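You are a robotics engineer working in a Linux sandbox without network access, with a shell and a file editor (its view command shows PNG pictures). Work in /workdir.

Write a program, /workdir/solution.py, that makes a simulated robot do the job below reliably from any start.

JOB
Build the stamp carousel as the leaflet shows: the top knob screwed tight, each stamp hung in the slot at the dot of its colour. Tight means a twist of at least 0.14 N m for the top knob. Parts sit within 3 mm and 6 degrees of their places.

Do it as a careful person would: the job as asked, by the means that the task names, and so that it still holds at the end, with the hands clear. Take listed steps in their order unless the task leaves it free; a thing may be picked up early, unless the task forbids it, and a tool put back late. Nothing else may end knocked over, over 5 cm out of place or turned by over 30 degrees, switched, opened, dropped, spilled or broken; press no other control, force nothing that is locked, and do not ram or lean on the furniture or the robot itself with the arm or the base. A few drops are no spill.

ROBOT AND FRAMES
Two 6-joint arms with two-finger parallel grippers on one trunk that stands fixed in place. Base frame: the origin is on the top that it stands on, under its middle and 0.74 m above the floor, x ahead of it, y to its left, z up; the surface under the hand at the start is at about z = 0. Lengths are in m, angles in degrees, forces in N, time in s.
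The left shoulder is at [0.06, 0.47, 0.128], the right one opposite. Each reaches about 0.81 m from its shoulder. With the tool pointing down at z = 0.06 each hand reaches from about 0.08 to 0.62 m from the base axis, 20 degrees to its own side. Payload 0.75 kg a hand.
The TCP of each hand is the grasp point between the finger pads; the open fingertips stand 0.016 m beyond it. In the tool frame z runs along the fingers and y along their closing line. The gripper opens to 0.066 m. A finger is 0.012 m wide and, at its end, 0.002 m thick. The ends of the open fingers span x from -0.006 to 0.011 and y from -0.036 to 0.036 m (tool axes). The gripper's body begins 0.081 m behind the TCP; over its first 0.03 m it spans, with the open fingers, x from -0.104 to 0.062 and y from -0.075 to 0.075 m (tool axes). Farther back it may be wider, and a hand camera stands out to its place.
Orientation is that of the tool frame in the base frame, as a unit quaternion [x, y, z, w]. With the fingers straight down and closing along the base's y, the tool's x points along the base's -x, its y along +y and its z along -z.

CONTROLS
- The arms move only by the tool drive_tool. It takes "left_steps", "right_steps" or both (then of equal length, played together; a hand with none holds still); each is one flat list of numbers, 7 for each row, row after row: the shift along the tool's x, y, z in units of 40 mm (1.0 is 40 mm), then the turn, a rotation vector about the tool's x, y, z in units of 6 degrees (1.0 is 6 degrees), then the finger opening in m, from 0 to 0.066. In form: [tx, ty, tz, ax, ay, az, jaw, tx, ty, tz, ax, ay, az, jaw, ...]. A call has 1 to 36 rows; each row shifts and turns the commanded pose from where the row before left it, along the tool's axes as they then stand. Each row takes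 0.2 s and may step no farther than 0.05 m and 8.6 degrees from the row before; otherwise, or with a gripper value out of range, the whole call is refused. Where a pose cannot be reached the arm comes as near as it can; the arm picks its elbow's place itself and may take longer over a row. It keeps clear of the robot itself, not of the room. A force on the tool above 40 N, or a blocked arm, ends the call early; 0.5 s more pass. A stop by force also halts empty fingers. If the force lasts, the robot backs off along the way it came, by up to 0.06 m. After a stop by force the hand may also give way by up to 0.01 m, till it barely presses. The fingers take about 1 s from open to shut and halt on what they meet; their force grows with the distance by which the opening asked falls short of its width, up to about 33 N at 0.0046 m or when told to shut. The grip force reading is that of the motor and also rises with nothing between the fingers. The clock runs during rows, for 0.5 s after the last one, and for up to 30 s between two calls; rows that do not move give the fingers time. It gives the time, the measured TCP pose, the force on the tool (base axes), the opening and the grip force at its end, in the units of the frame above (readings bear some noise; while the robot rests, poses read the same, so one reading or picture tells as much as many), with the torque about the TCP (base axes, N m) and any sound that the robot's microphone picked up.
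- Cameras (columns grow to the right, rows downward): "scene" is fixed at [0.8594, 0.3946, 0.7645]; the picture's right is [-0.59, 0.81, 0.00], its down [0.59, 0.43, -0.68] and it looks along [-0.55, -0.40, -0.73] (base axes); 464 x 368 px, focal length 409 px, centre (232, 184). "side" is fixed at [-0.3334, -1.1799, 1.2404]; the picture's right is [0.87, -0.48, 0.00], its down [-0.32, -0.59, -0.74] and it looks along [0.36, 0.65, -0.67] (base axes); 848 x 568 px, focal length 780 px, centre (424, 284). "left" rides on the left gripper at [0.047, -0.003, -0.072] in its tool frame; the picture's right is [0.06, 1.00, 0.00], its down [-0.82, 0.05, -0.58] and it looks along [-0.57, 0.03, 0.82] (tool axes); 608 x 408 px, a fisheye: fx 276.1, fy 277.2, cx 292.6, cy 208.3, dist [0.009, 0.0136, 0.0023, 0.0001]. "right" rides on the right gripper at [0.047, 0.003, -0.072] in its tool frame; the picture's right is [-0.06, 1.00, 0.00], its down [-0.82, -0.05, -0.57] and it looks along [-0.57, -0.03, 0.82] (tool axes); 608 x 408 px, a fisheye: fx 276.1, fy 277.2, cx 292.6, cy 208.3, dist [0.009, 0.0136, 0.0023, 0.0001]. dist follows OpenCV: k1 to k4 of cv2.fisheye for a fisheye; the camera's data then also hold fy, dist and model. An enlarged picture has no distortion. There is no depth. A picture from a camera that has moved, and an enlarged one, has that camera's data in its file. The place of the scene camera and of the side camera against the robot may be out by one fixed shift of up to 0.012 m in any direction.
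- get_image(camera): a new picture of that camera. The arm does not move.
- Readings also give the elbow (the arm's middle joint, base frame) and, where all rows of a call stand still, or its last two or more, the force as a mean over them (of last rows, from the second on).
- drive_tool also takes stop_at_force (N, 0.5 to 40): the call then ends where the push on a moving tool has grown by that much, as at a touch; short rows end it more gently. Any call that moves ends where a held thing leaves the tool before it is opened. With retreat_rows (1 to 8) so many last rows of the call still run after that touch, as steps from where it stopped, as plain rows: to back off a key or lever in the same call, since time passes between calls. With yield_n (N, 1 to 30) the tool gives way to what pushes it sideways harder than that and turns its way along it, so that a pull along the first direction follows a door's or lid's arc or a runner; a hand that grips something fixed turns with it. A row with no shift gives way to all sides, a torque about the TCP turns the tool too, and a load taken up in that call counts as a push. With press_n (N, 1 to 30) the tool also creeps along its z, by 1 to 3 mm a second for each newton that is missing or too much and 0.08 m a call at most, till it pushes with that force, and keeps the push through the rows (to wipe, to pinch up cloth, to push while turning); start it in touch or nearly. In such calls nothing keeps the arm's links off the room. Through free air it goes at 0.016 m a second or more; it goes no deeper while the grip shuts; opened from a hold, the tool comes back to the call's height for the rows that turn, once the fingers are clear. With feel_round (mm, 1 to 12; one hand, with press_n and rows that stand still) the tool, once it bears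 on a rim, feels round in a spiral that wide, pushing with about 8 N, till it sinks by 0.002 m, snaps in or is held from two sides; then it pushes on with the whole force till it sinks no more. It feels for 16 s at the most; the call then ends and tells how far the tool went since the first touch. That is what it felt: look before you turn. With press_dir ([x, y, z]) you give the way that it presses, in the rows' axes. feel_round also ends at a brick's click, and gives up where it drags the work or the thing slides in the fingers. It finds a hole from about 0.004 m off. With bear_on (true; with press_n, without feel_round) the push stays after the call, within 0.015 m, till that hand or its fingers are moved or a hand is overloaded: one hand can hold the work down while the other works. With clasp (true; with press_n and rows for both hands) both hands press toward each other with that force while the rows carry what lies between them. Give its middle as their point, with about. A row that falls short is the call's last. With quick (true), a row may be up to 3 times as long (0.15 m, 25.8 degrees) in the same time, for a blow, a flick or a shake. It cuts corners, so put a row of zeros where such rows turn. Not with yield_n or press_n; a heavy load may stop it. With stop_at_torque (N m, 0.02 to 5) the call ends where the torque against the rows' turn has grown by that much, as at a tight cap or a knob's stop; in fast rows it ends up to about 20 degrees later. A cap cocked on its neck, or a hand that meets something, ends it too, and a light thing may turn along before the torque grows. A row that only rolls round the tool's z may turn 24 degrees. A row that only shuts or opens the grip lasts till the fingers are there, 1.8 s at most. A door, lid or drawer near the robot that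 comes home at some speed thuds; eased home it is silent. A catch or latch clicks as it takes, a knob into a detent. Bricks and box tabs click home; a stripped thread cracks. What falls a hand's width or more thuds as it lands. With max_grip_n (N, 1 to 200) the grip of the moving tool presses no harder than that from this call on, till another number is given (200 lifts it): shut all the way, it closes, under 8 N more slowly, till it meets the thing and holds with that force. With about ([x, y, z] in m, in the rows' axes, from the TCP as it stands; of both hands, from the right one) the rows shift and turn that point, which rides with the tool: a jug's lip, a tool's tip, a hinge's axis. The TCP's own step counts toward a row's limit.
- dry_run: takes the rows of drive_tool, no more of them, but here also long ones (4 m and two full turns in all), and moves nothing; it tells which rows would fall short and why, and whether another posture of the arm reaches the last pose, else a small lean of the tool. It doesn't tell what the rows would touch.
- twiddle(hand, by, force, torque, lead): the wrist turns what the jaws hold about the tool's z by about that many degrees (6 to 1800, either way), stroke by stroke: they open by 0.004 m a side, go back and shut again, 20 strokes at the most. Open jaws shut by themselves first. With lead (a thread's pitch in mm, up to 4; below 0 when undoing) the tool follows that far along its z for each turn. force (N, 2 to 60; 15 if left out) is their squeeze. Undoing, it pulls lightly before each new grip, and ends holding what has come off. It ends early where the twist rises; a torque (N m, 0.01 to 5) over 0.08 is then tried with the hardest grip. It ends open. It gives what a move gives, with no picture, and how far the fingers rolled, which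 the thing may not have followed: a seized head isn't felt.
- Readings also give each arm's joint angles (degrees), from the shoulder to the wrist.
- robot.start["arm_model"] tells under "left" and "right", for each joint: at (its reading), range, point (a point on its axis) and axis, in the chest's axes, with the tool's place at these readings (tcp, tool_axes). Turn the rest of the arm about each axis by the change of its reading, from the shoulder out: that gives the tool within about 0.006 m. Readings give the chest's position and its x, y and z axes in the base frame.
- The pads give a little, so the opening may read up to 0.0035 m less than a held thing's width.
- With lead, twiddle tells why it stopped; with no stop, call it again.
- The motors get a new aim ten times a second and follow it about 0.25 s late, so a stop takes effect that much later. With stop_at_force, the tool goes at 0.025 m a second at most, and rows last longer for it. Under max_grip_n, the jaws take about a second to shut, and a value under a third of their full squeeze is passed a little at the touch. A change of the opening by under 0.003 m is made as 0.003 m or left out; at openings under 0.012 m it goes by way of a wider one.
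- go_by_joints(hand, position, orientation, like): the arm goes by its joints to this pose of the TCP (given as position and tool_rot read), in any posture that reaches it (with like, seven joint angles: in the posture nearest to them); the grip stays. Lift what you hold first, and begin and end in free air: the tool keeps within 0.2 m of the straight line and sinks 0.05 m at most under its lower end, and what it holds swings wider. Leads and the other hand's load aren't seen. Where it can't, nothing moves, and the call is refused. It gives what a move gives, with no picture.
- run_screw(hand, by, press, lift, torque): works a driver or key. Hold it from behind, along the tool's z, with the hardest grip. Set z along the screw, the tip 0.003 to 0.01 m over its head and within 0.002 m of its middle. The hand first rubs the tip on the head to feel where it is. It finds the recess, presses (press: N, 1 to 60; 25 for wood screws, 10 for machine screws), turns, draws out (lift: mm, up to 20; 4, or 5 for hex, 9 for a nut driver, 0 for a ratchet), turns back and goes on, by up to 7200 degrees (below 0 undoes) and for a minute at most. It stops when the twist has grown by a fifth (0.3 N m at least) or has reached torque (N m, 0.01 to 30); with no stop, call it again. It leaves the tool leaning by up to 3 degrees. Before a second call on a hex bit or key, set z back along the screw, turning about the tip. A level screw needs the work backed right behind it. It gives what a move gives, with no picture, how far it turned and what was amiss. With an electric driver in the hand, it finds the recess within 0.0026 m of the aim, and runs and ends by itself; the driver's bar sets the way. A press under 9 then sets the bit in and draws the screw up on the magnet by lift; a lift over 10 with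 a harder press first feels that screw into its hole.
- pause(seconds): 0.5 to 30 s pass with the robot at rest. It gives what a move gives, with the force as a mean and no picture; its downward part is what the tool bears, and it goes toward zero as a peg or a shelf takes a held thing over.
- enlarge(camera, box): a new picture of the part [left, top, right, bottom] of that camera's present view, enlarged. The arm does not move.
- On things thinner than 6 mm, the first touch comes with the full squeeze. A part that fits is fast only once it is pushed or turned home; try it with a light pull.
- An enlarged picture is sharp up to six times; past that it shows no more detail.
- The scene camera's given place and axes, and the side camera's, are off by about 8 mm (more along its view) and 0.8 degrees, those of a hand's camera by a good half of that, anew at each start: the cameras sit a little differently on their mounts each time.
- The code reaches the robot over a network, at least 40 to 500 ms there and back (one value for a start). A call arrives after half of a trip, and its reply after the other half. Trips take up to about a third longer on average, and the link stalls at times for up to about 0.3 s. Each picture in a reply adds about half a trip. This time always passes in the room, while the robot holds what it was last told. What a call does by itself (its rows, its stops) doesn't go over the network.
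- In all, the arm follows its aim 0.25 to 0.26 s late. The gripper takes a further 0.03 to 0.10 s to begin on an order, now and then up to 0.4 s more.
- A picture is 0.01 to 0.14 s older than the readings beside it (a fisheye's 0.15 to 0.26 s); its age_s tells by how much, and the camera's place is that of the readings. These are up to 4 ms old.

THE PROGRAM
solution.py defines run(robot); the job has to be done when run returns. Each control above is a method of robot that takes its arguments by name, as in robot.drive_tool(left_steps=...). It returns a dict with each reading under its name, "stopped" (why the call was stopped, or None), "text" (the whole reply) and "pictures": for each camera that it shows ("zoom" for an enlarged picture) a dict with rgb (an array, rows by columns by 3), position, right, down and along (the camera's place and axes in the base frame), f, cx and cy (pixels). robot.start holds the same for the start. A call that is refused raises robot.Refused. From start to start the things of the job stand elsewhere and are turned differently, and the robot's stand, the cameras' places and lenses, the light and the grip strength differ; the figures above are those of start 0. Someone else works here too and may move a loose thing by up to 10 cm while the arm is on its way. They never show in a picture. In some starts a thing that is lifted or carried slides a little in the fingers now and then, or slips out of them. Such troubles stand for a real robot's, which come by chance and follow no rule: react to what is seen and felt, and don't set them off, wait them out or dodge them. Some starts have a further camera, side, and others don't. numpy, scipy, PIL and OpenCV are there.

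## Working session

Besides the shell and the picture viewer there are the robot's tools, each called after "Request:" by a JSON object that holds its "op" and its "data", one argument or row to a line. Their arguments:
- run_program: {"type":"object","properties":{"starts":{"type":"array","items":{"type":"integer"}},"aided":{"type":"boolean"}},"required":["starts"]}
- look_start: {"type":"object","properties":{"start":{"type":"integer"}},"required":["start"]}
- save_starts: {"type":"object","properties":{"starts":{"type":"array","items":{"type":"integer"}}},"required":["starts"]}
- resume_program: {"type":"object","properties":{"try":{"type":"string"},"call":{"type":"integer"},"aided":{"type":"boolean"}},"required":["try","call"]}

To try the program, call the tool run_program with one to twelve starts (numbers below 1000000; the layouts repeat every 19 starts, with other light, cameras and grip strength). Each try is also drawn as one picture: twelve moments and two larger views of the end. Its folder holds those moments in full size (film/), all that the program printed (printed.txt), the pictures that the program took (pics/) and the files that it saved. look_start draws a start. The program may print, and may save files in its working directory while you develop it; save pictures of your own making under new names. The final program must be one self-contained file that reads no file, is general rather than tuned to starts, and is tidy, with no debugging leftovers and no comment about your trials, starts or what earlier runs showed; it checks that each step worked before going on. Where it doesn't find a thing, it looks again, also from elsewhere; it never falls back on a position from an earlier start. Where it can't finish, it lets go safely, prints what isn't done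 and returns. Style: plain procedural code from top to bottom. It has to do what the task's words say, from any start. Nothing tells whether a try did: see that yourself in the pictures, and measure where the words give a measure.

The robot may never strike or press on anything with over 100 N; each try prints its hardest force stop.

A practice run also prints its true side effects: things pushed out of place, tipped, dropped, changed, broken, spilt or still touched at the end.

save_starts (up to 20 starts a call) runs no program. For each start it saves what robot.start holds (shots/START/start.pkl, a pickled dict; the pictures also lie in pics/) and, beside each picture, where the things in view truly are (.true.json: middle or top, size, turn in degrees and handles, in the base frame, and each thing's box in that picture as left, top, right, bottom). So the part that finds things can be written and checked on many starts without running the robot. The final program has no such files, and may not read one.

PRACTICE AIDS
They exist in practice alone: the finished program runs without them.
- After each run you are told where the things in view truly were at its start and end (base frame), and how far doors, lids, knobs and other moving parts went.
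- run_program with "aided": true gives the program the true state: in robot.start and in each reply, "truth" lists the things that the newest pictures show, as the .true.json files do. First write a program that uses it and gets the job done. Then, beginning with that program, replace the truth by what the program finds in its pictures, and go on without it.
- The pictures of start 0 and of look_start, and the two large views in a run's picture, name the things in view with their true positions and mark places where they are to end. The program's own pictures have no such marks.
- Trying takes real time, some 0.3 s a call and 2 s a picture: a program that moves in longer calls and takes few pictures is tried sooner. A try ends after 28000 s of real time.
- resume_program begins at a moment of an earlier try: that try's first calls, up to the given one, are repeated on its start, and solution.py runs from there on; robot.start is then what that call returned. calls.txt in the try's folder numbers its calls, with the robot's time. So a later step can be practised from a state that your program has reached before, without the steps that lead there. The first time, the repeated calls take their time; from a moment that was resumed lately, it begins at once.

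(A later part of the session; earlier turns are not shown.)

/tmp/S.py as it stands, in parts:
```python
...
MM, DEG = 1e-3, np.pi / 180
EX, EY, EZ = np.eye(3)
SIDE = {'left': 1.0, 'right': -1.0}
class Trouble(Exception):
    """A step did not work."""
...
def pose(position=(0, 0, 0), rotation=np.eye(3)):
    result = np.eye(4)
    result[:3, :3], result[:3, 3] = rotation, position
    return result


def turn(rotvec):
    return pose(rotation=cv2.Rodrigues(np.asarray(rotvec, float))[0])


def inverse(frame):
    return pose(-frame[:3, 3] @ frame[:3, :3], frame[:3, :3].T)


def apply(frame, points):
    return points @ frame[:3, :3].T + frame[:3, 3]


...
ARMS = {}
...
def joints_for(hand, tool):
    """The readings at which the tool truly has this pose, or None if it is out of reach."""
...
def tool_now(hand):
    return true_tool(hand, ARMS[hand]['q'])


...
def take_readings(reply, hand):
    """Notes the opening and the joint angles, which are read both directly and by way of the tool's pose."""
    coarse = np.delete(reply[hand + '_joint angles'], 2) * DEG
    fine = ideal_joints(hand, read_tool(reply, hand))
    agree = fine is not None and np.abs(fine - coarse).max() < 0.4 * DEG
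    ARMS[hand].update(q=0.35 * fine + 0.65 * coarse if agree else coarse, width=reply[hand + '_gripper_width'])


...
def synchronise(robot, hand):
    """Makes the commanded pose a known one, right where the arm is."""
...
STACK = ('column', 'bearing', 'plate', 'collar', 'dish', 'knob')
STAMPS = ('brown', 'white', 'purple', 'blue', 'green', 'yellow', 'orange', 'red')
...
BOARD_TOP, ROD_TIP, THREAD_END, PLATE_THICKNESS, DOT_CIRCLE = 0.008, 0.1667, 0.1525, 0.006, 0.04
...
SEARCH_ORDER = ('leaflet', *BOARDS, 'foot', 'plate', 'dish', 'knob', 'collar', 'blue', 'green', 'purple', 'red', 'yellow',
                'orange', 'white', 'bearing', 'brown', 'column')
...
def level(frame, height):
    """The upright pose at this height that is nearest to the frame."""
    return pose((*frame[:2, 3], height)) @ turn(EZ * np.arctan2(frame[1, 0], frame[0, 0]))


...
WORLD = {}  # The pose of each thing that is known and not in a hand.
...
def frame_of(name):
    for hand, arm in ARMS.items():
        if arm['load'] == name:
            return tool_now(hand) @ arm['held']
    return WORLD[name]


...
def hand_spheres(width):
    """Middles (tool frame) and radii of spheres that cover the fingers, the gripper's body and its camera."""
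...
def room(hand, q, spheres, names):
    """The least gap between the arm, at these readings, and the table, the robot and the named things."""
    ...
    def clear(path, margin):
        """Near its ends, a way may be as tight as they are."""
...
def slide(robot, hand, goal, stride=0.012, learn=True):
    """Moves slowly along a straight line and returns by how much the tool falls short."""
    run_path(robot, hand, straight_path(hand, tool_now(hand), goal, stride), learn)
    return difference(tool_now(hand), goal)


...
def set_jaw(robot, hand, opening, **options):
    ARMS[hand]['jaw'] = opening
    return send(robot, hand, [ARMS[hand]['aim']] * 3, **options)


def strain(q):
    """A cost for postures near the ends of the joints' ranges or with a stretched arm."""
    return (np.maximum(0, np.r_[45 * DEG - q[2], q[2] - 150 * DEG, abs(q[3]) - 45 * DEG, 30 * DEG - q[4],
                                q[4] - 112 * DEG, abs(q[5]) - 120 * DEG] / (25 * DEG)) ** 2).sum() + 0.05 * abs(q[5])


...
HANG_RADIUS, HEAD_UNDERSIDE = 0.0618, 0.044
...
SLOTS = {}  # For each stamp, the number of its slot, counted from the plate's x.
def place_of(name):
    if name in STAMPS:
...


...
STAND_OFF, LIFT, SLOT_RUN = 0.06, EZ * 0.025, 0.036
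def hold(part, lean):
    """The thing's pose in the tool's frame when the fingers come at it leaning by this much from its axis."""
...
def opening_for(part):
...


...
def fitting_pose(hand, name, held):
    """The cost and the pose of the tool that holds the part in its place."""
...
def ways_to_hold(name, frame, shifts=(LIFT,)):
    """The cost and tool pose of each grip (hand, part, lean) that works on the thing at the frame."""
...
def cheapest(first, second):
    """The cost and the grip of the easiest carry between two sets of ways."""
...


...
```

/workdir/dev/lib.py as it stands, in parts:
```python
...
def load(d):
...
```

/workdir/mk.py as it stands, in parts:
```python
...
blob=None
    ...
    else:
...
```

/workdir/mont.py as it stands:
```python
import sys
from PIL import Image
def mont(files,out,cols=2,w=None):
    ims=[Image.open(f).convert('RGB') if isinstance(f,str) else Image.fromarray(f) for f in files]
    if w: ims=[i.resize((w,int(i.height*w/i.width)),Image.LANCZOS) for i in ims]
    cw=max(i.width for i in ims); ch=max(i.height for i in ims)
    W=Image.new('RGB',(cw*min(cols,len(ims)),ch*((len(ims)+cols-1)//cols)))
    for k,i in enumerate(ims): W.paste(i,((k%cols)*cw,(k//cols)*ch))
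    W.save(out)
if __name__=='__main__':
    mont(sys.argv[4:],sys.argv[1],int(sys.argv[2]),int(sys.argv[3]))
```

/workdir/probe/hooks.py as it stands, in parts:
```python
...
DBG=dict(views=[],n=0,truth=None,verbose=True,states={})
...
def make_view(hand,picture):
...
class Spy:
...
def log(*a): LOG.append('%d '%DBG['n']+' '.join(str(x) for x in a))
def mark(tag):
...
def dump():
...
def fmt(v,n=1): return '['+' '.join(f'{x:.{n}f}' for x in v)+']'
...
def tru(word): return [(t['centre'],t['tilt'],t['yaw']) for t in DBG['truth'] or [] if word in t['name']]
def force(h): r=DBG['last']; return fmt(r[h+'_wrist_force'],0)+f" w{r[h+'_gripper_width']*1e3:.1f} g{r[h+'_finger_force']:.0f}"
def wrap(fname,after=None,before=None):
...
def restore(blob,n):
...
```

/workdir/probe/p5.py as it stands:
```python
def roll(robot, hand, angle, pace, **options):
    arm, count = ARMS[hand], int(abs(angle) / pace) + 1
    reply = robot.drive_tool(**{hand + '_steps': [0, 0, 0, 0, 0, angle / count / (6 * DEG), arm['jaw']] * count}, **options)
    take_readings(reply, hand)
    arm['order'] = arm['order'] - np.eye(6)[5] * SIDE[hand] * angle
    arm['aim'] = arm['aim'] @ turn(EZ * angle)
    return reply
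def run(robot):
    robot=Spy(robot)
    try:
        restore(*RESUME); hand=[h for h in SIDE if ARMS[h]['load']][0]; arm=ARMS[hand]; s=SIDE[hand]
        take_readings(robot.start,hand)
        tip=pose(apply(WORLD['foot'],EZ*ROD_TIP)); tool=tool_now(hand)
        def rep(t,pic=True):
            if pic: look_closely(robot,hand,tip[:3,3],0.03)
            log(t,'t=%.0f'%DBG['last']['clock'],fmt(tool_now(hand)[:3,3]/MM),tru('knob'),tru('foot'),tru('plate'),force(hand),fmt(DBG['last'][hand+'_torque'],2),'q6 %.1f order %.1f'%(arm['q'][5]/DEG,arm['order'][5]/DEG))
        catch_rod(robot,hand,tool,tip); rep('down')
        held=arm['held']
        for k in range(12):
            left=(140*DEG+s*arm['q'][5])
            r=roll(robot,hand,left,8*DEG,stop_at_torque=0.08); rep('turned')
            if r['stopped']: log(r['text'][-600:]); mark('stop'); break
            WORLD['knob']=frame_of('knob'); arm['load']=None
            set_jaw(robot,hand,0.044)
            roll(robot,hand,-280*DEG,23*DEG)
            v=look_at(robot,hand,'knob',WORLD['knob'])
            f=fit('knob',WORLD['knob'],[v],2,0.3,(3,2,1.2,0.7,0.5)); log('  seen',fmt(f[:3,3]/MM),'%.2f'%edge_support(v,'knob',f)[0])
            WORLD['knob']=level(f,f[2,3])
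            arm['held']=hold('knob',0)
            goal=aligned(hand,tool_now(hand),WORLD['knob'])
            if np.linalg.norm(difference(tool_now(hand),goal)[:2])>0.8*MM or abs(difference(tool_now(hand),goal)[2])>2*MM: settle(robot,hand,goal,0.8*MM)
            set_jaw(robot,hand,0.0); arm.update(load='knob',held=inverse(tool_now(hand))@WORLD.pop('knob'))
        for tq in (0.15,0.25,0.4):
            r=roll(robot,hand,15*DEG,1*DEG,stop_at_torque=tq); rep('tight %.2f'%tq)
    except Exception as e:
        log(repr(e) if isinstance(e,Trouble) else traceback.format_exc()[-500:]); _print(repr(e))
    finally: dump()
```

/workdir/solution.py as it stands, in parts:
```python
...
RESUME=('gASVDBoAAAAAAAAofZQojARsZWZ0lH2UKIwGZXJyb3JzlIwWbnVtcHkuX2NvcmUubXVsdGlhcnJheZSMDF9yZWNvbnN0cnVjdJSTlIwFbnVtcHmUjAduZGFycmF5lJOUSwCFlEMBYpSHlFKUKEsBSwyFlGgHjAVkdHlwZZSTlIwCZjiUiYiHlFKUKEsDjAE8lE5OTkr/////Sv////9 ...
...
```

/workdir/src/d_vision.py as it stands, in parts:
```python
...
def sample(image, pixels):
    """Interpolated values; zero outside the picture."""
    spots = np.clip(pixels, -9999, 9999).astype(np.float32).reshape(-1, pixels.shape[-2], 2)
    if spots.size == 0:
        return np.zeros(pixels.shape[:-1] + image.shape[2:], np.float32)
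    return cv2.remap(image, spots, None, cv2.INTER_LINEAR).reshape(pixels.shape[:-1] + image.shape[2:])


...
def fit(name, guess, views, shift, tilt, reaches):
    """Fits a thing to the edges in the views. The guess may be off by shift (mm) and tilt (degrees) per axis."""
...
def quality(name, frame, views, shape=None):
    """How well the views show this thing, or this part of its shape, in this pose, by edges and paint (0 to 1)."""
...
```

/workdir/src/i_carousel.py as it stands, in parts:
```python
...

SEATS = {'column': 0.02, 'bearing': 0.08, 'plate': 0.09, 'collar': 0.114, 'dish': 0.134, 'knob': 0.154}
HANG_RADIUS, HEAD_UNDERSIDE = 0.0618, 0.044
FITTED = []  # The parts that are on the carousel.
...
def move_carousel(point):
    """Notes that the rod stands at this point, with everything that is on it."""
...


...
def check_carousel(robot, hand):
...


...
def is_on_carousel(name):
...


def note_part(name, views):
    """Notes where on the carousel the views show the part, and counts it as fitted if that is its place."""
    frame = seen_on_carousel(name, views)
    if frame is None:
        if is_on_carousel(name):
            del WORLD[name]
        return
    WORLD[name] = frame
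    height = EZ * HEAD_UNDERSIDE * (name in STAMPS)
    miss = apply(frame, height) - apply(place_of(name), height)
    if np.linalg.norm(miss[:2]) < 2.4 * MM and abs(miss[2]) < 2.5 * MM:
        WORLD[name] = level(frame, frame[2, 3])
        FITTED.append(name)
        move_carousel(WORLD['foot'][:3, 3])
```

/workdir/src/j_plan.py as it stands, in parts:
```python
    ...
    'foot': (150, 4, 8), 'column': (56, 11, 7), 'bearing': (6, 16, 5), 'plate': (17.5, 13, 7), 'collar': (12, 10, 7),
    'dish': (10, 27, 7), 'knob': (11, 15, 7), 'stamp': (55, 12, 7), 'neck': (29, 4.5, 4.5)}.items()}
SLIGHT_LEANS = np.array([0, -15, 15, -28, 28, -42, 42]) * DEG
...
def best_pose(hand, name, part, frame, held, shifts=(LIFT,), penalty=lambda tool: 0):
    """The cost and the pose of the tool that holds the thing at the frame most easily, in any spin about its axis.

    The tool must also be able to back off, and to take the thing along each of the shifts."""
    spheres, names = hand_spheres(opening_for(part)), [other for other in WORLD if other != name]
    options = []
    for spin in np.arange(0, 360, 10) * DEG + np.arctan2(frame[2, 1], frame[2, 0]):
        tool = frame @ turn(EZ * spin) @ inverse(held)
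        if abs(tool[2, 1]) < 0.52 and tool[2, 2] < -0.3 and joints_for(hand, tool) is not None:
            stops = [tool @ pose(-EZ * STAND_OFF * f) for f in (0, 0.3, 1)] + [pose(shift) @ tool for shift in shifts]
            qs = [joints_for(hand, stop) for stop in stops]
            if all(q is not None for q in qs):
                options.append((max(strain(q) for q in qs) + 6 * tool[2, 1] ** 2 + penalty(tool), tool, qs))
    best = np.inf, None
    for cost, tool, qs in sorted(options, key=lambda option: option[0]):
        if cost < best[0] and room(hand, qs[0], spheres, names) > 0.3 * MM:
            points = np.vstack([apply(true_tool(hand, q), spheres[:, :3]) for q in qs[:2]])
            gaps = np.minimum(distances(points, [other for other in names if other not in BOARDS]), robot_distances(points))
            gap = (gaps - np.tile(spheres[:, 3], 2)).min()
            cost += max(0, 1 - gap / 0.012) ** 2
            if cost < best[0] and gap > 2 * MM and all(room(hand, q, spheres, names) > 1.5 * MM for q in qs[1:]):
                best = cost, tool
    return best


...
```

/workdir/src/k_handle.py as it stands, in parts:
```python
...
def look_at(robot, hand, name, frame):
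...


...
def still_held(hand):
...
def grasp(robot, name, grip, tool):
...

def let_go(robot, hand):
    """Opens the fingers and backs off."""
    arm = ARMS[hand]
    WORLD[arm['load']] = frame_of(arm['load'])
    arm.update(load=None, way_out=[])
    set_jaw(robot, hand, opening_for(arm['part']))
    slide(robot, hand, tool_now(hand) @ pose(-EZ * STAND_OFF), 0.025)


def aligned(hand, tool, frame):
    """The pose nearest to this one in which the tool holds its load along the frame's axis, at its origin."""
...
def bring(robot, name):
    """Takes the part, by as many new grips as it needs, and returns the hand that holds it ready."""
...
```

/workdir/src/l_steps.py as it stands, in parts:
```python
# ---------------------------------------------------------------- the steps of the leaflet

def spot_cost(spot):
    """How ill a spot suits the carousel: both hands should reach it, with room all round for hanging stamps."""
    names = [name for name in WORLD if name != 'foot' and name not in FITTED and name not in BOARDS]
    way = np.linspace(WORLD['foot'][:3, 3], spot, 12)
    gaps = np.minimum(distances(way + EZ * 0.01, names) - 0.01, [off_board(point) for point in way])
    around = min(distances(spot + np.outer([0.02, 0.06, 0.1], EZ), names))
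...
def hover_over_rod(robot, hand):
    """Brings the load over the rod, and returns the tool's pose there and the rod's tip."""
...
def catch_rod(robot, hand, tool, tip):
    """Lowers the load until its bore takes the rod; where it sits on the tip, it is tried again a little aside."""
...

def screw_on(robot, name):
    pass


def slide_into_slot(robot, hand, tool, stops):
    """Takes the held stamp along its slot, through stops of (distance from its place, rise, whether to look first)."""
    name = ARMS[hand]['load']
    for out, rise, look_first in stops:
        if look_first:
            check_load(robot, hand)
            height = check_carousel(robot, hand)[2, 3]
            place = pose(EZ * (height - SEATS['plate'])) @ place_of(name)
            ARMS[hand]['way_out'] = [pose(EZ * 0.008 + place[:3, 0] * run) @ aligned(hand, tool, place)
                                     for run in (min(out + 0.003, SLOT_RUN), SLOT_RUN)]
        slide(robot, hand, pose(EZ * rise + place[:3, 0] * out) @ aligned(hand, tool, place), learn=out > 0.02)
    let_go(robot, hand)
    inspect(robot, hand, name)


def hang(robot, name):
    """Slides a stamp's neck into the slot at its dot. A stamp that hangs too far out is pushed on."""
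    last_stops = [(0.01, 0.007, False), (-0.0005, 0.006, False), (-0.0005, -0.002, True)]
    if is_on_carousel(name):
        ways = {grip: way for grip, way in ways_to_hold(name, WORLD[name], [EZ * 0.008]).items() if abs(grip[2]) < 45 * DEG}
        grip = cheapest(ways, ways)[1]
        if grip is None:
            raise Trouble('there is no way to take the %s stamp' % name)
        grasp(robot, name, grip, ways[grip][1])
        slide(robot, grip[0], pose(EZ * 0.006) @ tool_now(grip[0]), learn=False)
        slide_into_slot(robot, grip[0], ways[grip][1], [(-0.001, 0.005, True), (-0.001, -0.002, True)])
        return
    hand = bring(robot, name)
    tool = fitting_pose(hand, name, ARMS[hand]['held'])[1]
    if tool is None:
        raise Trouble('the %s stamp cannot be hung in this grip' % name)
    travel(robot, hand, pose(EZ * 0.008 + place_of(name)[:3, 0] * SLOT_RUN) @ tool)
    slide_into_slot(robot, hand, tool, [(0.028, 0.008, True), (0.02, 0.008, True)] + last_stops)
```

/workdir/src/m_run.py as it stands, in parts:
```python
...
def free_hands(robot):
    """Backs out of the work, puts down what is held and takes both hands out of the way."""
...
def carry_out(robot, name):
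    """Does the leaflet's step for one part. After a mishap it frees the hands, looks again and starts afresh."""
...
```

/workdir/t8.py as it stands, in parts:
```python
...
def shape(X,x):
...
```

```bash
cd /workdir
cat > /tmp/e.py <<'E'
from dev.ed import *
cut('l_steps.py','def screw_on','def slide_into_slot','''def roll(robot, hand, angle, pace, **options):
    """Turns the tool about its own z, by about pace a row."""
    arm, count = ARMS[hand], int(abs(angle) / pace) + 1
    row = [0, 0, 0, 0, 0, angle / count / (6 * DEG), arm['jaw']]
    reply = robot.drive_tool(**{hand + '_steps': row * count}, **options)
    take_readings(reply, hand)
    arm['order'] = arm['order'] - np.eye(6)[5] * SIDE[hand] * angle
    arm['aim'] = arm['aim'] @ turn(EZ * angle)
    if reply['stopped']:
        synchronise(robot, hand)
    return reply


def stroke_left(hand):
    """How far the wrist can still turn clockwise."""
    return STROKE / 2 + SIDE[hand] * ARMS[hand]['q'][5]


def find_knob(robot, hand):
    """Measures where the knob stands on the rod."""
    view = look_at(robot, hand, 'knob', WORLD['knob'])
    frame = fit('knob', level(WORLD['knob'], WORLD['knob'][2, 3]), [view], 3, 0.3, (5, 3, 2, 1.2, 0.7, 0.5))
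    if quality('knob', frame, [view]) < 0.3:
        raise Trouble('the knob is not where it was')
    WORLD['knob'] = level(frame, frame[2, 3])
    move_carousel(frame[:3, 3])


def regrip_knob(robot, hand):
    """Winds the open fingers back and shuts them on the knob, with the wrist's axis right over the rod."""
    set_jaw(robot, hand, opening_for('knob'))
    roll(robot, hand, stroke_left(hand) - STROKE, 23 * DEG)
    find_knob(robot, hand)
    ARMS[hand]['held'] = hold('knob', 0)
    goal = aligned(hand, tool_now(hand), WORLD['knob'])
    for _ in range(8):
        if np.all(np.abs((inverse(goal) @ tool_now(hand))[:3, 3]) < np.array([0.6, 1.0, 2.0]) * MM):
            break
        slide(robot, hand, goal)
    set_jaw(robot, hand, 0.0)
    if not still_held(hand):
        raise Trouble('the fingers missed the knob')


def tighten(robot, hand):
    """Runs the knob down stroke by stroke and then twists it tight."""
    for _ in range(16):
        resists = roll(robot, hand, stroke_left(hand), 8 * DEG, stop_at_torque=0.1)['stopped']
        regrip_knob(robot, hand)
        if resists and WORLD['knob'][2, 3] < SEATS['knob'] + 2 * MM:
            reply = roll(robot, hand, 35 * DEG, DEG, stop_at_torque=TWIST)
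            if 'torque' in str(reply['stopped']) or reply[hand + '_torque'][2] > TWIST:
                return
    raise Trouble('the knob does not come tight')


def screw_on(robot, name):
    """Sets the knob on the rod, unless it is there already, and screws it tight."""
    if is_on_carousel(name):
        hand = grasp_from_above(robot, name, 0)
    else:
        hand = bring(robot, name)
        catch_rod(robot, hand, *hover_over_rod(robot, hand))
    WORLD[name] = frame_of(name)
    ARMS[hand].update(load=None, way_out=[])
    tighten(robot, hand)
    FITTED.append(name)
    back_off(robot, hand)
    check_carousel(robot, hand)


''')
sub('l_steps.py','''        ways = {grip: way for grip, way in ways_to_hold(name, WORLD[name], [EZ * 0.008]).items() if abs(grip[2]) < 45 * DEG}
        grip = cheapest(ways, ways)[1]
        if grip is None:
            raise Trouble('there is no way to take the %s stamp' % name)
        grasp(robot, name, grip, ways[grip][1])
        slide(robot, grip[0], pose(EZ * 0.006) @ tool_now(grip[0]), learn=False)
        slide_into_slot(robot, grip[0], ways[grip][1], [(-0.001, 0.005, True), (-0.001, -0.002, True)])
''','''        hand = grasp_from_above(robot, name, 45 * DEG)
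        slide(robot, hand, pose(EZ * 0.006) @ tool_now(hand), learn=False)
        slide_into_slot(robot, hand, tool_now(hand), [(-0.001, 0.005, True), (-0.001, -0.002, True)])
''')
sub('l_steps.py','''of the leaflet

''','''of the leaflet

STROKE = 280 * DEG
TWIST = 0.22  # N m. The knob needs 0.14; the rest covers the friction in the wrist's reading.


''')
sub('k_handle.py','''def let_go(robot, hand):
    """Opens the fingers and backs off."""
    arm = ARMS[hand]
    WORLD[arm['load']] = frame_of(arm['load'])
    arm.update(load=None, way_out=[])
    set_jaw(robot, hand, opening_for(arm['part']))
    slide(robot, hand, tool_now(hand) @ pose(-EZ * STAND_OFF), 0.025)
''','''def grasp_from_above(robot, name, most_lean):
    """Takes a part that is on the carousel, and returns the hand."""
    ways = ways_to_hold(name, WORLD[name], [EZ * 0.008])
    grip = cheapest(ways, {grip: way for grip, way in ways.items() if abs(grip[2]) <= most_lean})[1]
    if grip is None:
        raise Trouble('there is no way to take the ' + name)
    grasp(robot, name, grip, ways[grip][1])
    return grip[0]


def back_off(robot, hand):
    set_jaw(robot, hand, opening_for(ARMS[hand]['part']))
    slide(robot, hand, tool_now(hand) @ pose(-EZ * STAND_OFF), 0.025)


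def let_go(robot, hand):
    arm = ARMS[hand]
    WORLD[arm['load']] = frame_of(arm['load'])
    arm.update(load=None, way_out=[])
    back_off(robot, hand)
''')
sub('m_run.py','''            arm.update(load=None, way_out=[])
            set_jaw''','''            arm.update(load=None, way_out=[])
        if arm['jaw'] == 0 and not arm['load']:
            set_jaw''')
sub('i_carousel.py',"'knob': 0.154}","'knob': 0.155}")
sub('i_carousel.py',"if np.linalg.norm(miss[:2]) < 2.4 * MM and abs(miss[2]) < 2.5 * MM:","if np.linalg.norm(miss[:2]) < 2.4 * MM and abs(miss[2]) < 2.5 * MM and name != 'knob':")
sub('d_vision.py','''    spots = np.clip(pixels, -9999, 9999).astype(np.float32).reshape(-1, pixels.shape[-2], 2)
    if spots.size == 0:
        return np.zeros(pixels.shape[:-1] + image.shape[2:], np.float32)
''','''    if pixels.size == 0:
        return np.zeros(pixels.shape[:-1] + image.shape[2:], np.float32)
    spots = np.clip(pixels, -9999, 9999).astype(np.float32).reshape(-1, pixels.shape[-2], 2)
''')
E
PYTHONPATH=. python /tmp/e.py
cat >> probe/hooks.py <<'E'
wrap('roll',lambda out,pre,robot,h,angle,*a,**k: log('  roll %.0f'%(angle/DEG),'q6 %.0f'%(ARMS[h]['q'][5]/DEG),'tz %.2f'%out[h+'_torque'][2],force(h)))
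wrap('find_knob',lambda out,pre,*a: log('  knob',fmt(WORLD['knob'][:3,3]/MM),'sup %.2f'%DBG['sup'],tru('knob'),tru('foot')))
def finish(e=None):
    if e is not None: log(repr(e) if isinstance(e,Trouble) else traceback.format_exc()[-900:]); _print(repr(e))
    dump(); _print(' | '.join(DBG.get('said',[]))[:600])
E
cat > probe/p4.py <<'E'
_run=run
def run(robot):
    try: _run(Spy(robot)); finish()
    except Exception as e: finish(e)
E
cat > probe/p6.py <<'E'
def run(robot):
    robot=Spy(robot)
    try:
        restore(*RESUME)
        for h in SIDE: take_readings(robot.start,h)
        for hand in [h for h in SIDE if ARMS[h]['load']=='knob']:
            catch_rod(robot,hand,tool_now(hand),pose(apply(WORLD['foot'],EZ*ROD_TIP)))
            WORLD['knob']=frame_of('knob'); ARMS[hand].update(load=None,way_out=[])
            tighten(robot,hand); FITTED.append('knob'); back_off(robot,hand); check_carousel(robot,hand)
        for name in STACK+STAMPS:
            if name not in FITTED and not carry_out(robot,name): break
        free_hands(robot); finish()
    except Exception as e: finish(e)
E
python mk.py p6 028_start27 247
```

```text
(no output)
```

Request:
{"op": "resume_program", "data": {
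  "try": "028_start27",
  "call": 247,
  "aided": true
}}

```text
start 27: the program crashed; ended at 1194 s after 278 calls; force stops 0; side effects: none; picture: runs/030_start27/film.png
truly, at the start (base frame, m): carousel foot middle [0.315, -0.04, 0.083], turned -90.0 degrees; chrome column middle [0.364, 0.311, 0.038], turned -83.0 degrees; brass bearing middle [0.37, 0.361, 0.011], turned 8.0 degrees; slotted plate middle [0.26, 0.218, 0.02], turned -103.0 degrees; teal collar middle [0.219, 0.36, 0.018], turned 150.0 degrees; clip dish middle [0.353, -0.447, 0.018], turned 24.0 degrees; round stamp middle [0.35, -0.25, 0.04], turned -90.0 degrees; round stamp middle [0.27, -0.308, 0.04], turned -90.0 degrees; round stamp middle [0.449, -0.361, 0.013], turned 82.0 degrees; round stamp middle [0.27, -0.192, 0.04], turned -90.0 degrees; round stamp middle [0.27, -0.366, 0.04], turned -90.0 degrees; round stamp middle [0.327, -0.348, 0.04], turned -155.0 degrees; round stamp middle [0.27, -0.25, 0.04], turned -90.0 degrees; round stamp middle [0.35, -0.192, 0.04], turned -90.0 degrees; top knob middle [0.288, -0.44, 0.019], turned 79.0 degrees; leaflet middle [0.555, -0.04, 0.133], turned -90.0 degrees
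truly, at the end (base frame, m): carousel foot middle [0.247, -0.052, 0.083], turned -74.0 degrees; chrome column middle [0.247, -0.052, 0.05], turned -125.0 degrees; slotted plate middle [0.248, -0.052, 0.102], turned -133.0 degrees; teal collar middle [0.247, -0.052, 0.124], turned 161.0 degrees; clip dish middle [0.247, -0.051, 0.144], turned 66.0 degrees; round stamp middle [0.35, -0.25, 0.04], turned -90.0 degrees; round stamp middle [0.27, -0.308, 0.04], turned -90.0 degrees; round stamp middle [0.449, -0.361, 0.013], turned 82.0 degrees; round stamp middle [0.27, -0.192, 0.04], turned -90.0 degrees; round stamp middle [0.27, -0.366, 0.04], turned -90.0 degrees; round stamp middle [0.327, -0.348, 0.04], turned -155.0 degrees; round stamp middle [0.27, -0.25, 0.04], turned -90.0 degrees; round stamp middle [0.153, -0.198, 0.032], turned -70.0 degrees; top knob middle [0.247, -0.052, 0.166], turned 127.0 degrees; stamp board middle [0.305, -0.32, 0.004], turned -90.0 degrees; carousel parts board middle [0.261, 0.251, 0.004], turned -103.0 degrees
Trying again: the brown stamp cannot be hung in this grip
Trying again: there is no free way for the right hand
Trying again: the brown stamp cannot be hung in this grip
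Trying again: the brown stamp cannot be hung in this grip
Trying again: the brown stamp cannot be hung in this grip
Trying again: the brown stamp cannot be hung in this grip
Trying again: the brown stamp cannot be hung in this grip
Traceback (most recent call last):
  File "solution.py", line 1939, in run
    free_hands(robot); finish()
                       ~~~~~~^^
  File "solution.py", line 1926, in finish
    dump(); _print(' | '.join(DBG.get('said',[]))[:600])
            ^^^^^^
NameError: name '_print' is not defined. Did you mean: 'print'?

During handling of the above exception, another exception occurred:

Traceback (most recent call last):
  File "solution.py", line 1940, in run
    except Exception as e: finish(e)
                           ~~~~~~^^^
  File "solution.py", line 1925, in finish
    if e is not None: log(repr(e) if isinstance(e,Trouble) else traceback.format_exc()[-900:]); _print(repr(e))
                                                                                                ^^^^^^
NameError: name '_print' is not defined. Did you mean: 'print'?
```

```bash
cd /workdir; grep -n '_print\|def print' probe/hooks.py; tail -c 900 probe/hooks.py; grep -v 'slide\|jaw' runs/030_start27/log.txt | cut -c1-220 | head -90
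```

```text
57:    if e is not None: log(repr(e) if isinstance(e,Trouble) else traceback.format_exc()[-900:]); _print(repr(e))
58:    dump(); _print(' | '.join(DBG.get('said',[]))[:600])
(DBG.update(job=True),log('survey missing',[n for n in SEARCH_ORDER if n not in WORLD],[int(v) for v in SLOTS.values()])))
def restore(blob,n):
    import base64
    a,w,f,s=pickle.loads(base64.b64decode(blob)); ARMS.update(a); [b.setdefault('support',1) for b in a.values()]; WORLD.update(w); FITTED.extend(f); SLOTS.update(s); DBG.update(n=n,job=True)
wrap('set_jaw',lambda out,pre,robot,h,o,**k: log('  jaw %.0f'%(o/MM),force(h)))
wrap('roll',lambda out,pre,robot,h,angle,*a,**k: log('  roll %.0f'%(angle/DEG),'q6 %.0f'%(ARMS[h]['q'][5]/DEG),'tz %.2f'%out[h+'_torque'][2],force(h)))
wrap('find_knob',lambda out,pre,*a: log('  knob',fmt(WORLD['knob'][:3,3]/MM),'sup %.2f'%DBG['sup'],tru('knob'),tru('foot')))
def finish(e=None):
    if e is not None: log(repr(e) if isinstance(e,Trouble) else traceback.format_exc()[-900:]); _print(repr(e))
    dump(); _print(' | '.join(DBG.get('said',[]))[:600])
250   load knob [0.0 -0.1 -0.3][0.3 0.0 0.0] True sup 0.56
251   roll 141 q6 140 tz 0.06 [1 -0 6] w26.8 g22
253   roll -280 q6 -140 tz 0.02 [-1 0 1] w46.0 g0
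254   knob [248.4 -49.5 162.4] sup 0.62 [([0.247, -0.048, 0.173], 0, -2.0)] [([0.247, -0.047, 0.083], 0, -57.0)]
258   roll 280 q6 139 tz 0.04 [-2 -2 0] w27.1 g22
260   roll -280 q6 -139 tz 0.01 [-2 -4 -1] w46.2 g0
261   knob [248.2 -48.2 161.4] sup 0.59 [([0.246, -0.046, 0.172], 0, 78.0)] [([0.246, -0.046, 0.083], 0, -58.0)]
269   roll 279 q6 139 tz 0.03 [5 10 1] w27.5 g22
271   roll -279 q6 -140 tz -0.02 [3 5 0] w45.5 g0
272   knob [248.8 -49.3 160.5] sup 0.55 [([0.247, -0.047, 0.171], 0, 160.0)] [([0.247, -0.047, 0.083], 0, -60.0)]
274   roll 280 q6 139 tz 0.05 [1 2 -0] w27.1 g22
276   roll -280 q6 -140 tz 0.03 [0 1 -3] w46.2 g0
277   knob [248.8 -49.4 159.7] sup 0.60 [([0.247, -0.048, 0.17], 0, -116.0)] [([0.247, -0.048, 0.083], 0, -60.0)]
279   roll 280 q6 140 tz 0.05 [2 4 0] w27.5 g22
281   roll -280 q6 -139 tz 0.00 [1 1 -4] w46.4 g0
282   knob [248.6 -49.6 158.6] sup 0.54 [([0.247, -0.048, 0.169], 0, -36.0)] [([0.247, -0.048, 0.083], 0, -60.0)]
284   roll 280 q6 140 tz 0.04 [1 2 -0] w27.3 g22
286   roll -280 q6 -140 tz 0.02 [4 6 0] w46.2 g0
287   knob [247.5 -49.9 157.5] sup 0.56 [([0.246, -0.048, 0.168], 0, 45.0)] [([0.246, -0.048, 0.083], 0, -69.0)]
291   roll 280 q6 140 tz 0.05 [6 8 0] w27.5 g22
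293   roll -280 q6 -140 tz -0.02 [0 -1 -4] w45.5 g0
294   knob [247.9 -51.0 156.7] sup 0.53 [([0.246, -0.049, 0.167], 0, 126.0)] [([0.246, -0.049, 0.083], 0, -71.0)]
299   roll 280 q6 139 tz 0.03 [4 8 -1] w26.8 g22
301   roll -280 q6 -140 tz -0.01 [0 2 -3] w45.8 g0
302   knob [248.9 -52.8 156.1] sup 0.56 [([0.247, -0.051, 0.166], 0, -149.0)] [([0.247, -0.051, 0.083], 0, -73.0)]
307 STOPPED drive_tool stopped in row 11 (right hand): the torque grew by the amount asked; the commanded pose is now the measured one
308 go_by_joints t=711 [] [1 1 -0] w27.1 g22
308   roll 279 q6 -63 tz -0.12 [1 1 -0] w27.1 g22
310   roll -77 q6 -139 tz -0.03 [1 2 -3] w46.0 g0
311   knob [248.7 -53.3 155.6] sup 0.57 [([0.247, -0.051, 0.166], 0, 131.0)] [([0.247, -0.051, 0.083], 0, -74.0)]
316 STOPPED drive_tool stopped in row 9 (right hand): the torque grew by the amount asked; the commanded pose is now the measured one
317 go_by_joints t=726 [] [-2 -3 -10] w26.6 g22
317   roll 35 q6 -134 tz 0.00 [-2 -3 -10] w26.6 g22
320   carousel [1.1 -0.2 1.1] tilt[-0.1 -0.1] yaw -17.8 sup 0.91
320  carry brown ('right', 'stamp') lean 0 from [352 -194 40] [-0.00 0.00 1.00] rest None
323   refine brown q 0.84 [0.2 0.2 -0.6] [0.0 0.1 -0.0]
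325   refine brown q 0.65 [0.1 -0.3 -0.1] [-0.0 -0.0 0.0]
330   load brown [0.3 0.6 -0.3][-0.7 -0.2 -0.0] True sup 0.83
332   load brown [-0.1 -0.0 -0.1][0.0 -0.1 0.0] True sup 0.90
351   carousel [-0.2 -0.1 0.7] tilt[0.0 -0.1] yaw 0.0 sup 0.83
351  carry brown ('right', 'stamp') lean 0 from [155 -200 34] [0.00 0.00 1.00] rest None
353   refine brown q 0.78 [0.6 -0.1 -2.0] [0.1 0.0 -0.0]
355   refine brown q 0.82 [0.0 -0.0 0.3] [0.0 -0.0 -0.0]
360   load brown [0.1 0.1 -0.4][-0.1 0.0 -0.0] True sup 0.90
362   load brown [-0.0 0.0 -0.0][0.0 -0.0 0.0] True sup 0.90
383   carousel [-0.0 -0.0 0.6] tilt[0.1 -0.0] yaw -0.0 sup 0.81
383  carry brown ('right', 'stamp') lean 0 from [155 -199 33] [0.00 -0.00 1.00] rest None
385   refine brown q 0.94 [0.4 -0.2 -1.4] [-0.1 -0.1 0.0]
387   refine brown q 0.80 [0.0 -0.2 0.2] [0.0 -0.0 -0.0]
392   load brown [0.4 0.1 -0.4][0.9 0.2 0.0] True sup 0.89
394   load brown [-0.0 0.0 -0.0][0.0 -0.0 -0.0] True sup 0.90
415   carousel [-0.1 0.1 0.4] tilt[0.1 -0.1] yaw 0.0 sup 0.84
415  carry brown ('right', 'stamp') lean 0 from [154 -200 33] [0.00 -0.00 1.00] rest None
417   refine brown q 0.92 [0.7 -0.1 -1.5] [0.0 0.0 0.0]
419   refine brown q 0.80 [0.0 -0.0 0.2] [0.1 -0.0 -0.0]
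424   load brown [-0.3 0.2 -0.7][0.7 0.1 -0.0] True sup 0.89
426   load brown [0.0 -0.0 0.0][0.0 0.0 0.0] True sup 0.89
445   carousel [-0.1 0.0 0.4] tilt[0.0 -0.2] yaw -0.0 sup 0.83
445  carry brown ('right', 'stamp') lean 0 from [154 -199 33] [0.00 0.00 1.00] rest None
447   refine brown q 0.89 [0.6 -0.3 -1.6] [0.1 0.1 -0.0]
449   refine brown q 0.79 [0.3 0.2 0.4] [0.0 -0.1 -0.0]
454   load brown [0.2 0.1 -0.7][1.5 0.1 -0.0] True sup 0.88
456   load brown [0.0 0.0 -0.0][-0.0 -0.0 0.0] True sup 0.89
477   carousel [0.2 -0.3 0.6] tilt[0.1 -0.1] yaw 0.0 sup 0.81
477  carry brown ('right', 'stamp') lean 0 from [155 -199 33] [0.00 -0.00 1.00] rest None
479   refine brown q 0.84 [0.3 -0.2 -1.3] [-0.2 -0.1 0.0]
481   refine brown q 0.85 [-0.1 -0.1 0.2] [0.0 -0.0 -0.0]
486   load brown [0.1 0.3 -0.5][1.2 0.1 -0.0] True sup 0.90
488   load brown [-0.0 -0.0 -0.0][0.0 -0.0 -0.0] True sup 0.90
509   carousel [-0.0 0.0 0.5] tilt[0.0 0.0] yaw -0.1 sup 0.83
509  carry brown ('right', 'stamp') lean 0 from [155 -199 33] [0.00 -0.00 1.00] rest None
511   refine brown q 0.91 [0.7 -0.1 -1.4] [-0.1 -0.0 0.0]
513   refine brown q 0.81 [0.1 -0.1 0.3] [0.1 -0.1 -0.0]
518   load brown [-0.1 0.0 -0.5][-0.9 -0.1 -0.0] True sup 0.90
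520   load brown [-0.0 0.0 0.0][0.0 0.0 -0.0] True sup 0.90
```

```bash
cd /workdir && cat >> probe/hooks.py <<'E'
_print=print
def print(*a): log('PRINT',*a); DBG.setdefault('said',[]).append(' '.join(str(x) for x in a))
wrap('carry_out',lambda *a: None,lambda robot,name: mark(name))
wrap('note_part',lambda out,pre,name,views: log('  noted',name,name in FITTED,DBG.get('miss'),'sup %.2f'%DBG['sup']))
wrap('seen_on_carousel',lambda out,pre,name,views: DBG.update(miss=None if out is None else fmt((apply(out,EZ*HEAD_UNDERSIDE*(name in STAMPS))-apply(place_of(name),EZ*HEAD_UNDERSIDE*(name in STAMPS)))@place_of(name)[:3,:3]/MM)))
wrap('review',lambda out,pre,*a: log('  review',out,'missing',[n for n in SEARCH_ORDER if n not in WORLD]))
E
cat > /tmp/e.py <<'E'
from dev.ed import *
cut('l_steps.py',"            reply = roll(robot, hand, 35 * DEG","    raise Trouble('the knob does not come",'''            for _ in range(9):
                twist = roll(robot, hand, 5 * DEG, DEG)[hand + '_torque'][2]
                if twist > TIGHT + 2 * WRIST_FRICTION:
                    break
            if twist > TIGHT + WRIST_FRICTION:
                return
''')
cut('l_steps.py',"TWIST = 0.22","\n\n\n","TIGHT, WRIST_FRICTION = 0.14, 0.07  # N m")
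E
PYTHONPATH=. python /tmp/e.py
cat >> dev/lib.py <<'E'
def state(d,call):
    d=[x for x in sorted(glob.glob('/workdir/runs/*')) if d in x][-1]
    V=pickle.load(open(d+'/views.pkl','rb')); r=[v for v in V if v['call']<=call][-1]
    ARMS.update(r.get('arms',{})); ARMS[r['hand']]=dict(r['arm']); WORLD.clear(); WORLD.update(r['world']); FITTED[:]=r['fitted']; SLOTS.update(r['slots'])
    return make_view(r['hand'],r['pic'])
E
cat > t51.py <<'E'
from dev.lib import *
state('030_start27',330); hand='right'; name='brown'
print(FITTED,{k:v[:3,3]/MM for k,v in WORLD.items() if k in FITTED})
place=place_of(name); print(place[:3,3]/MM,place[:3,0])
for held in (hold('stamp',0),ARMS[hand]['held']):
    print(held[:3,3]/MM, fitting_pose(hand,name,held)[0])
    spheres=hand_spheres(opening_for('stamp'))
    for spin in range(0,360,20):
        tool=place@turn(EZ*spin*DEG)@inverse(held); q=joints_for(hand,tool)
        if q is not None:
            print(spin,'%.2f'%strain(q),{n:round(room(hand,q,spheres,[n])/MM,1) for n in ('plate','dish','knob','collar')})
E
python t51.py
```

```text
['column', 'bearing', 'plate', 'collar', 'dish', 'knob'] {'column': array([249.79, -53.51,  20.  ]), 'bearing': array([249.79, -53.51,  80.  ]), 'plate': array([249.79, -53.51,  90.  ]), 'collar': array([249.79, -53.51, 114.  ]), 'dish': array([249.79, -53.51, 134.  ]), 'knob': array([249.79, -53.51, 155.  ])}
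[188.04 -55.85  52.  ] [-1.   -0.04  0.  ]
[ 3.8  0.  64. ] 0.628905949640917
0 0.09 {'plate': np.float64(3.0), 'dish': np.float64(16.0), 'knob': np.float64(-0.6), 'collar': np.float64(16.0)}
20 0.20 {'plate': np.float64(3.0), 'dish': np.float64(7.9), 'knob': np.float64(2.5), 'collar': np.float64(7.9)}
40 1.36 {'plate': np.float64(3.0), 'dish': np.float64(8.3), 'knob': np.float64(13.1), 'collar': np.float64(26.3)}
60 3.82 {'plate': np.float64(3.0), 'dish': np.float64(-4.5), 'knob': np.float64(1.7), 'collar': np.float64(15.4)}
100 1.75 {'plate': np.float64(3.0), 'dish': np.float64(-6.1), 'knob': np.float64(-6.0), 'collar': np.float64(14.2)}
120 0.33 {'plate': np.float64(3.0), 'dish': np.float64(-7.0), 'knob': np.float64(-6.0), 'collar': np.float64(11.2)}
140 0.10 {'plate': np.float64(3.0), 'dish': np.float64(0.6), 'knob': np.float64(8.2), 'collar': np.float64(19.7)}
160 0.08 {'plate': np.float64(3.0), 'dish': np.float64(10.4), 'knob': np.float64(17.2), 'collar': np.float64(29.8)}
180 0.06 {'plate': np.float64(3.0), 'dish': np.float64(21.0), 'knob': np.float64(20.0), 'collar': np.float64(39.8)}
200 0.05 {'plate': np.float64(3.0), 'dish': np.float64(10.4), 'knob': np.float64(17.2), 'collar': np.float64(29.8)}
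220 0.03 {'plate': np.float64(3.0), 'dish': np.float64(0.6), 'knob': np.float64(8.2), 'collar': np.float64(19.7)}
240 0.01 {'plate': np.float64(3.0), 'dish': np.float64(-7.0), 'knob': np.float64(-6.0), 'collar': np.float64(11.2)}
260 0.01 {'plate': np.float64(3.0), 'dish': np.float64(-6.1), 'knob': np.float64(-6.0), 'collar': np.float64(14.2)}
280 0.02 {'plate': np.float64(3.0), 'dish': np.float64(-7.0), 'knob': np.float64(-6.0), 'collar': np.float64(13.3)}
300 0.04 {'plate': np.float64(3.0), 'dish': np.float64(-4.5), 'knob': np.float64(1.7), 'collar': np.float64(9.3)}
320 0.06 {'plate': np.float64(3.0), 'dish': np.float64(8.3), 'knob': np.float64(13.1), 'collar': np.float64(13.2)}
340 0.08 {'plate': np.float64(3.0), 'dish': np.float64(19.1), 'knob': np.float64(2.5), 'collar': np.float64(26.4)}
[ 2.16  0.28 62.35] inf
0 2.37 {'plate': np.float64(1.3), 'dish': np.float64(0.7), 'knob': np.float64(10.9), 'collar': np.float64(19.1)}
40 2.99 {'plate': np.float64(1.3), 'dish': np.float64(-6.0), 'knob': np.float64(-4.4), 'collar': np.float64(13.1)}
60 0.90 {'plate': np.float64(1.3), 'dish': np.float64(-7.1), 'knob': np.float64(-7.5), 'collar': np.float64(10.1)}
80 0.11 {'plate': np.float64(1.3), 'dish': np.float64(-5.5), 'knob': np.float64(-0.6), 'collar': np.float64(13.5)}
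100 0.09 {'plate': np.float64(1.3), 'dish': np.float64(6.0), 'knob': np.float64(12.3), 'collar': np.float64(26.1)}
120 0.07 {'plate': np.float64(1.3), 'dish': np.float64(15.2), 'knob': np.float64(17.9), 'collar': np.float64(34.8)}
140 0.05 {'plate': np.float64(1.3), 'dish': np.float64(15.8), 'knob': np.float64(17.9), 'collar': np.float64(35.4)}
160 0.04 {'plate': np.float64(1.3), 'dish': np.float64(6.5), 'knob': np.float64(12.8), 'collar': np.float64(26.5)}
180 0.02 {'plate': np.float64(1.3), 'dish': np.float64(-4.9), 'knob': np.float64(0.3), 'collar': np.float64(14.2)}
200 0.00 {'plate': np.float64(1.3), 'dish': np.float64(-7.3), 'knob': np.float64(-7.7), 'collar': np.float64(10.2)}
220 0.01 {'plate': np.float64(1.4), 'dish': np.float64(-6.2), 'knob': np.float64(-4.8), 'collar': np.float64(13.1)}
240 0.03 {'plate': np.float64(1.3), 'dish': np.float64(-7.6), 'knob': np.float64(-7.2), 'collar': np.float64(11.6)}
260 0.05 {'plate': np.float64(1.3), 'dish': np.float64(0.0), 'knob': np.float64(7.1), 'collar': np.float64(7.1)}
280 0.07 {'plate': np.float64(1.3), 'dish': np.float64(13.3), 'knob': np.float64(6.5), 'collar': np.float64(22.8)}
300 0.08 {'plate': np.float64(1.3), 'dish': np.float64(22.6), 'knob': np.float64(-1.3), 'collar': np.float64(24.7)}
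320 0.10 {'plate': np.float64(1.3), 'dish': np.float64(8.5), 'knob': np.float64(-1.5), 'collar': np.float64(8.5)}
340 0.59 {'plate': np.float64(1.3), 'dish': np.float64(13.7), 'knob': np.float64(5.7), 'collar': np.float64(16.0)}
```

```bash
cd /workdir && cat > /tmp/e.py <<'E'
from dev.ed import *
sub('j_plan.py',"'stamp': (55, 12, 7)","'stamp': (56, 12, 6)")
sub('j_plan.py','''    The tool must also be able to back off, and to take the thing along each of the shifts."""
    spheres, names = hand_spheres(opening_for(part)), [other for other in WORLD if other != name]
''','''    The tool must also be able to back off, and to take the thing along each of the shifts. A grip that has been
    taken already may do with less room than one that is being planned."""
    spheres, names = hand_spheres(opening_for(part)), [other for other in WORLD if other != name]
    if ARMS[hand]['load'] == name:
        spheres[:, 3] -= 1.8 * MM
''')
E
PYTHONPATH=. python /tmp/e.py; python mk.py p6 028_start27 247
```

```text
(no output)
```

Request:
{"op": "resume_program", "data": {
  "try": "028_start27",
  "call": 247,
  "aided": true
}}

```text
start 27: the program ran to its end; ended at 1209 s after 285 calls; force stops 0; side effects: none; picture: runs/031_start27/film.png
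truly, at the start (base frame, m): carousel foot middle [0.315, -0.04, 0.083], turned -90.0 degrees; chrome column middle [0.364, 0.311, 0.038], turned -83.0 degrees; brass bearing middle [0.37, 0.361, 0.011], turned 8.0 degrees; slotted plate middle [0.26, 0.218, 0.02], turned -103.0 degrees; teal collar middle [0.219, 0.36, 0.018], turned 150.0 degrees; clip dish middle [0.353, -0.447, 0.018], turned 24.0 degrees; round stamp middle [0.35, -0.25, 0.04], turned -90.0 degrees; round stamp middle [0.27, -0.308, 0.04], turned -90.0 degrees; round stamp middle [0.449, -0.361, 0.013], turned 82.0 degrees; round stamp middle [0.27, -0.192, 0.04], turned -90.0 degrees; round stamp middle [0.27, -0.366, 0.04], turned -90.0 degrees; round stamp middle [0.327, -0.348, 0.04], turned -155.0 degrees; round stamp middle [0.27, -0.25, 0.04], turned -90.0 degrees; round stamp middle [0.35, -0.192, 0.04], turned -90.0 degrees; top knob middle [0.288, -0.44, 0.019], turned 79.0 degrees; leaflet middle [0.555, -0.04, 0.133], turned -90.0 degrees
truly, at the end (base frame, m): carousel foot middle [0.241, -0.049, 0.083], turned -93.0 degrees; chrome column middle [0.24, -0.05, 0.05], turned -143.0 degrees; slotted plate middle [0.241, -0.049, 0.102], turned -152.0 degrees; teal collar middle [0.24, -0.049, 0.124], turned 142.0 degrees; clip dish middle [0.241, -0.049, 0.144], turned 47.0 degrees; round stamp middle [0.35, -0.25, 0.04], turned -90.0 degrees; round stamp middle [0.27, -0.308, 0.04], turned -90.0 degrees; round stamp middle [0.449, -0.361, 0.013], turned 82.0 degrees; round stamp middle [0.27, -0.192, 0.04], turned -90.0 degrees; round stamp middle [0.27, -0.366, 0.04], turned -90.0 degrees; round stamp middle [0.327, -0.348, 0.04], turned -155.0 degrees; round stamp middle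 [0.27, -0.25, 0.04], turned -90.0 degrees; round stamp middle [0.138, -0.198, 0.032], turned -60.0 degrees; top knob middle [0.241, -0.049, 0.166], turned 109.0 degrees; stamp board middle [0.305, -0.32, 0.004], turned -90.0 degrees; carousel parts board middle [0.261, 0.251, 0.004], turned -103.0 degrees
Trying again: there is no free way for the right hand | Trying again: there is no free way for the right hand | Trying again: there is no free way for the right hand | Trying again: there is no free way for the right hand | Trying again: there is no free way for the right hand | Trying again: there is no free way for the right hand | Trying again: there is no free way for the right hand
```

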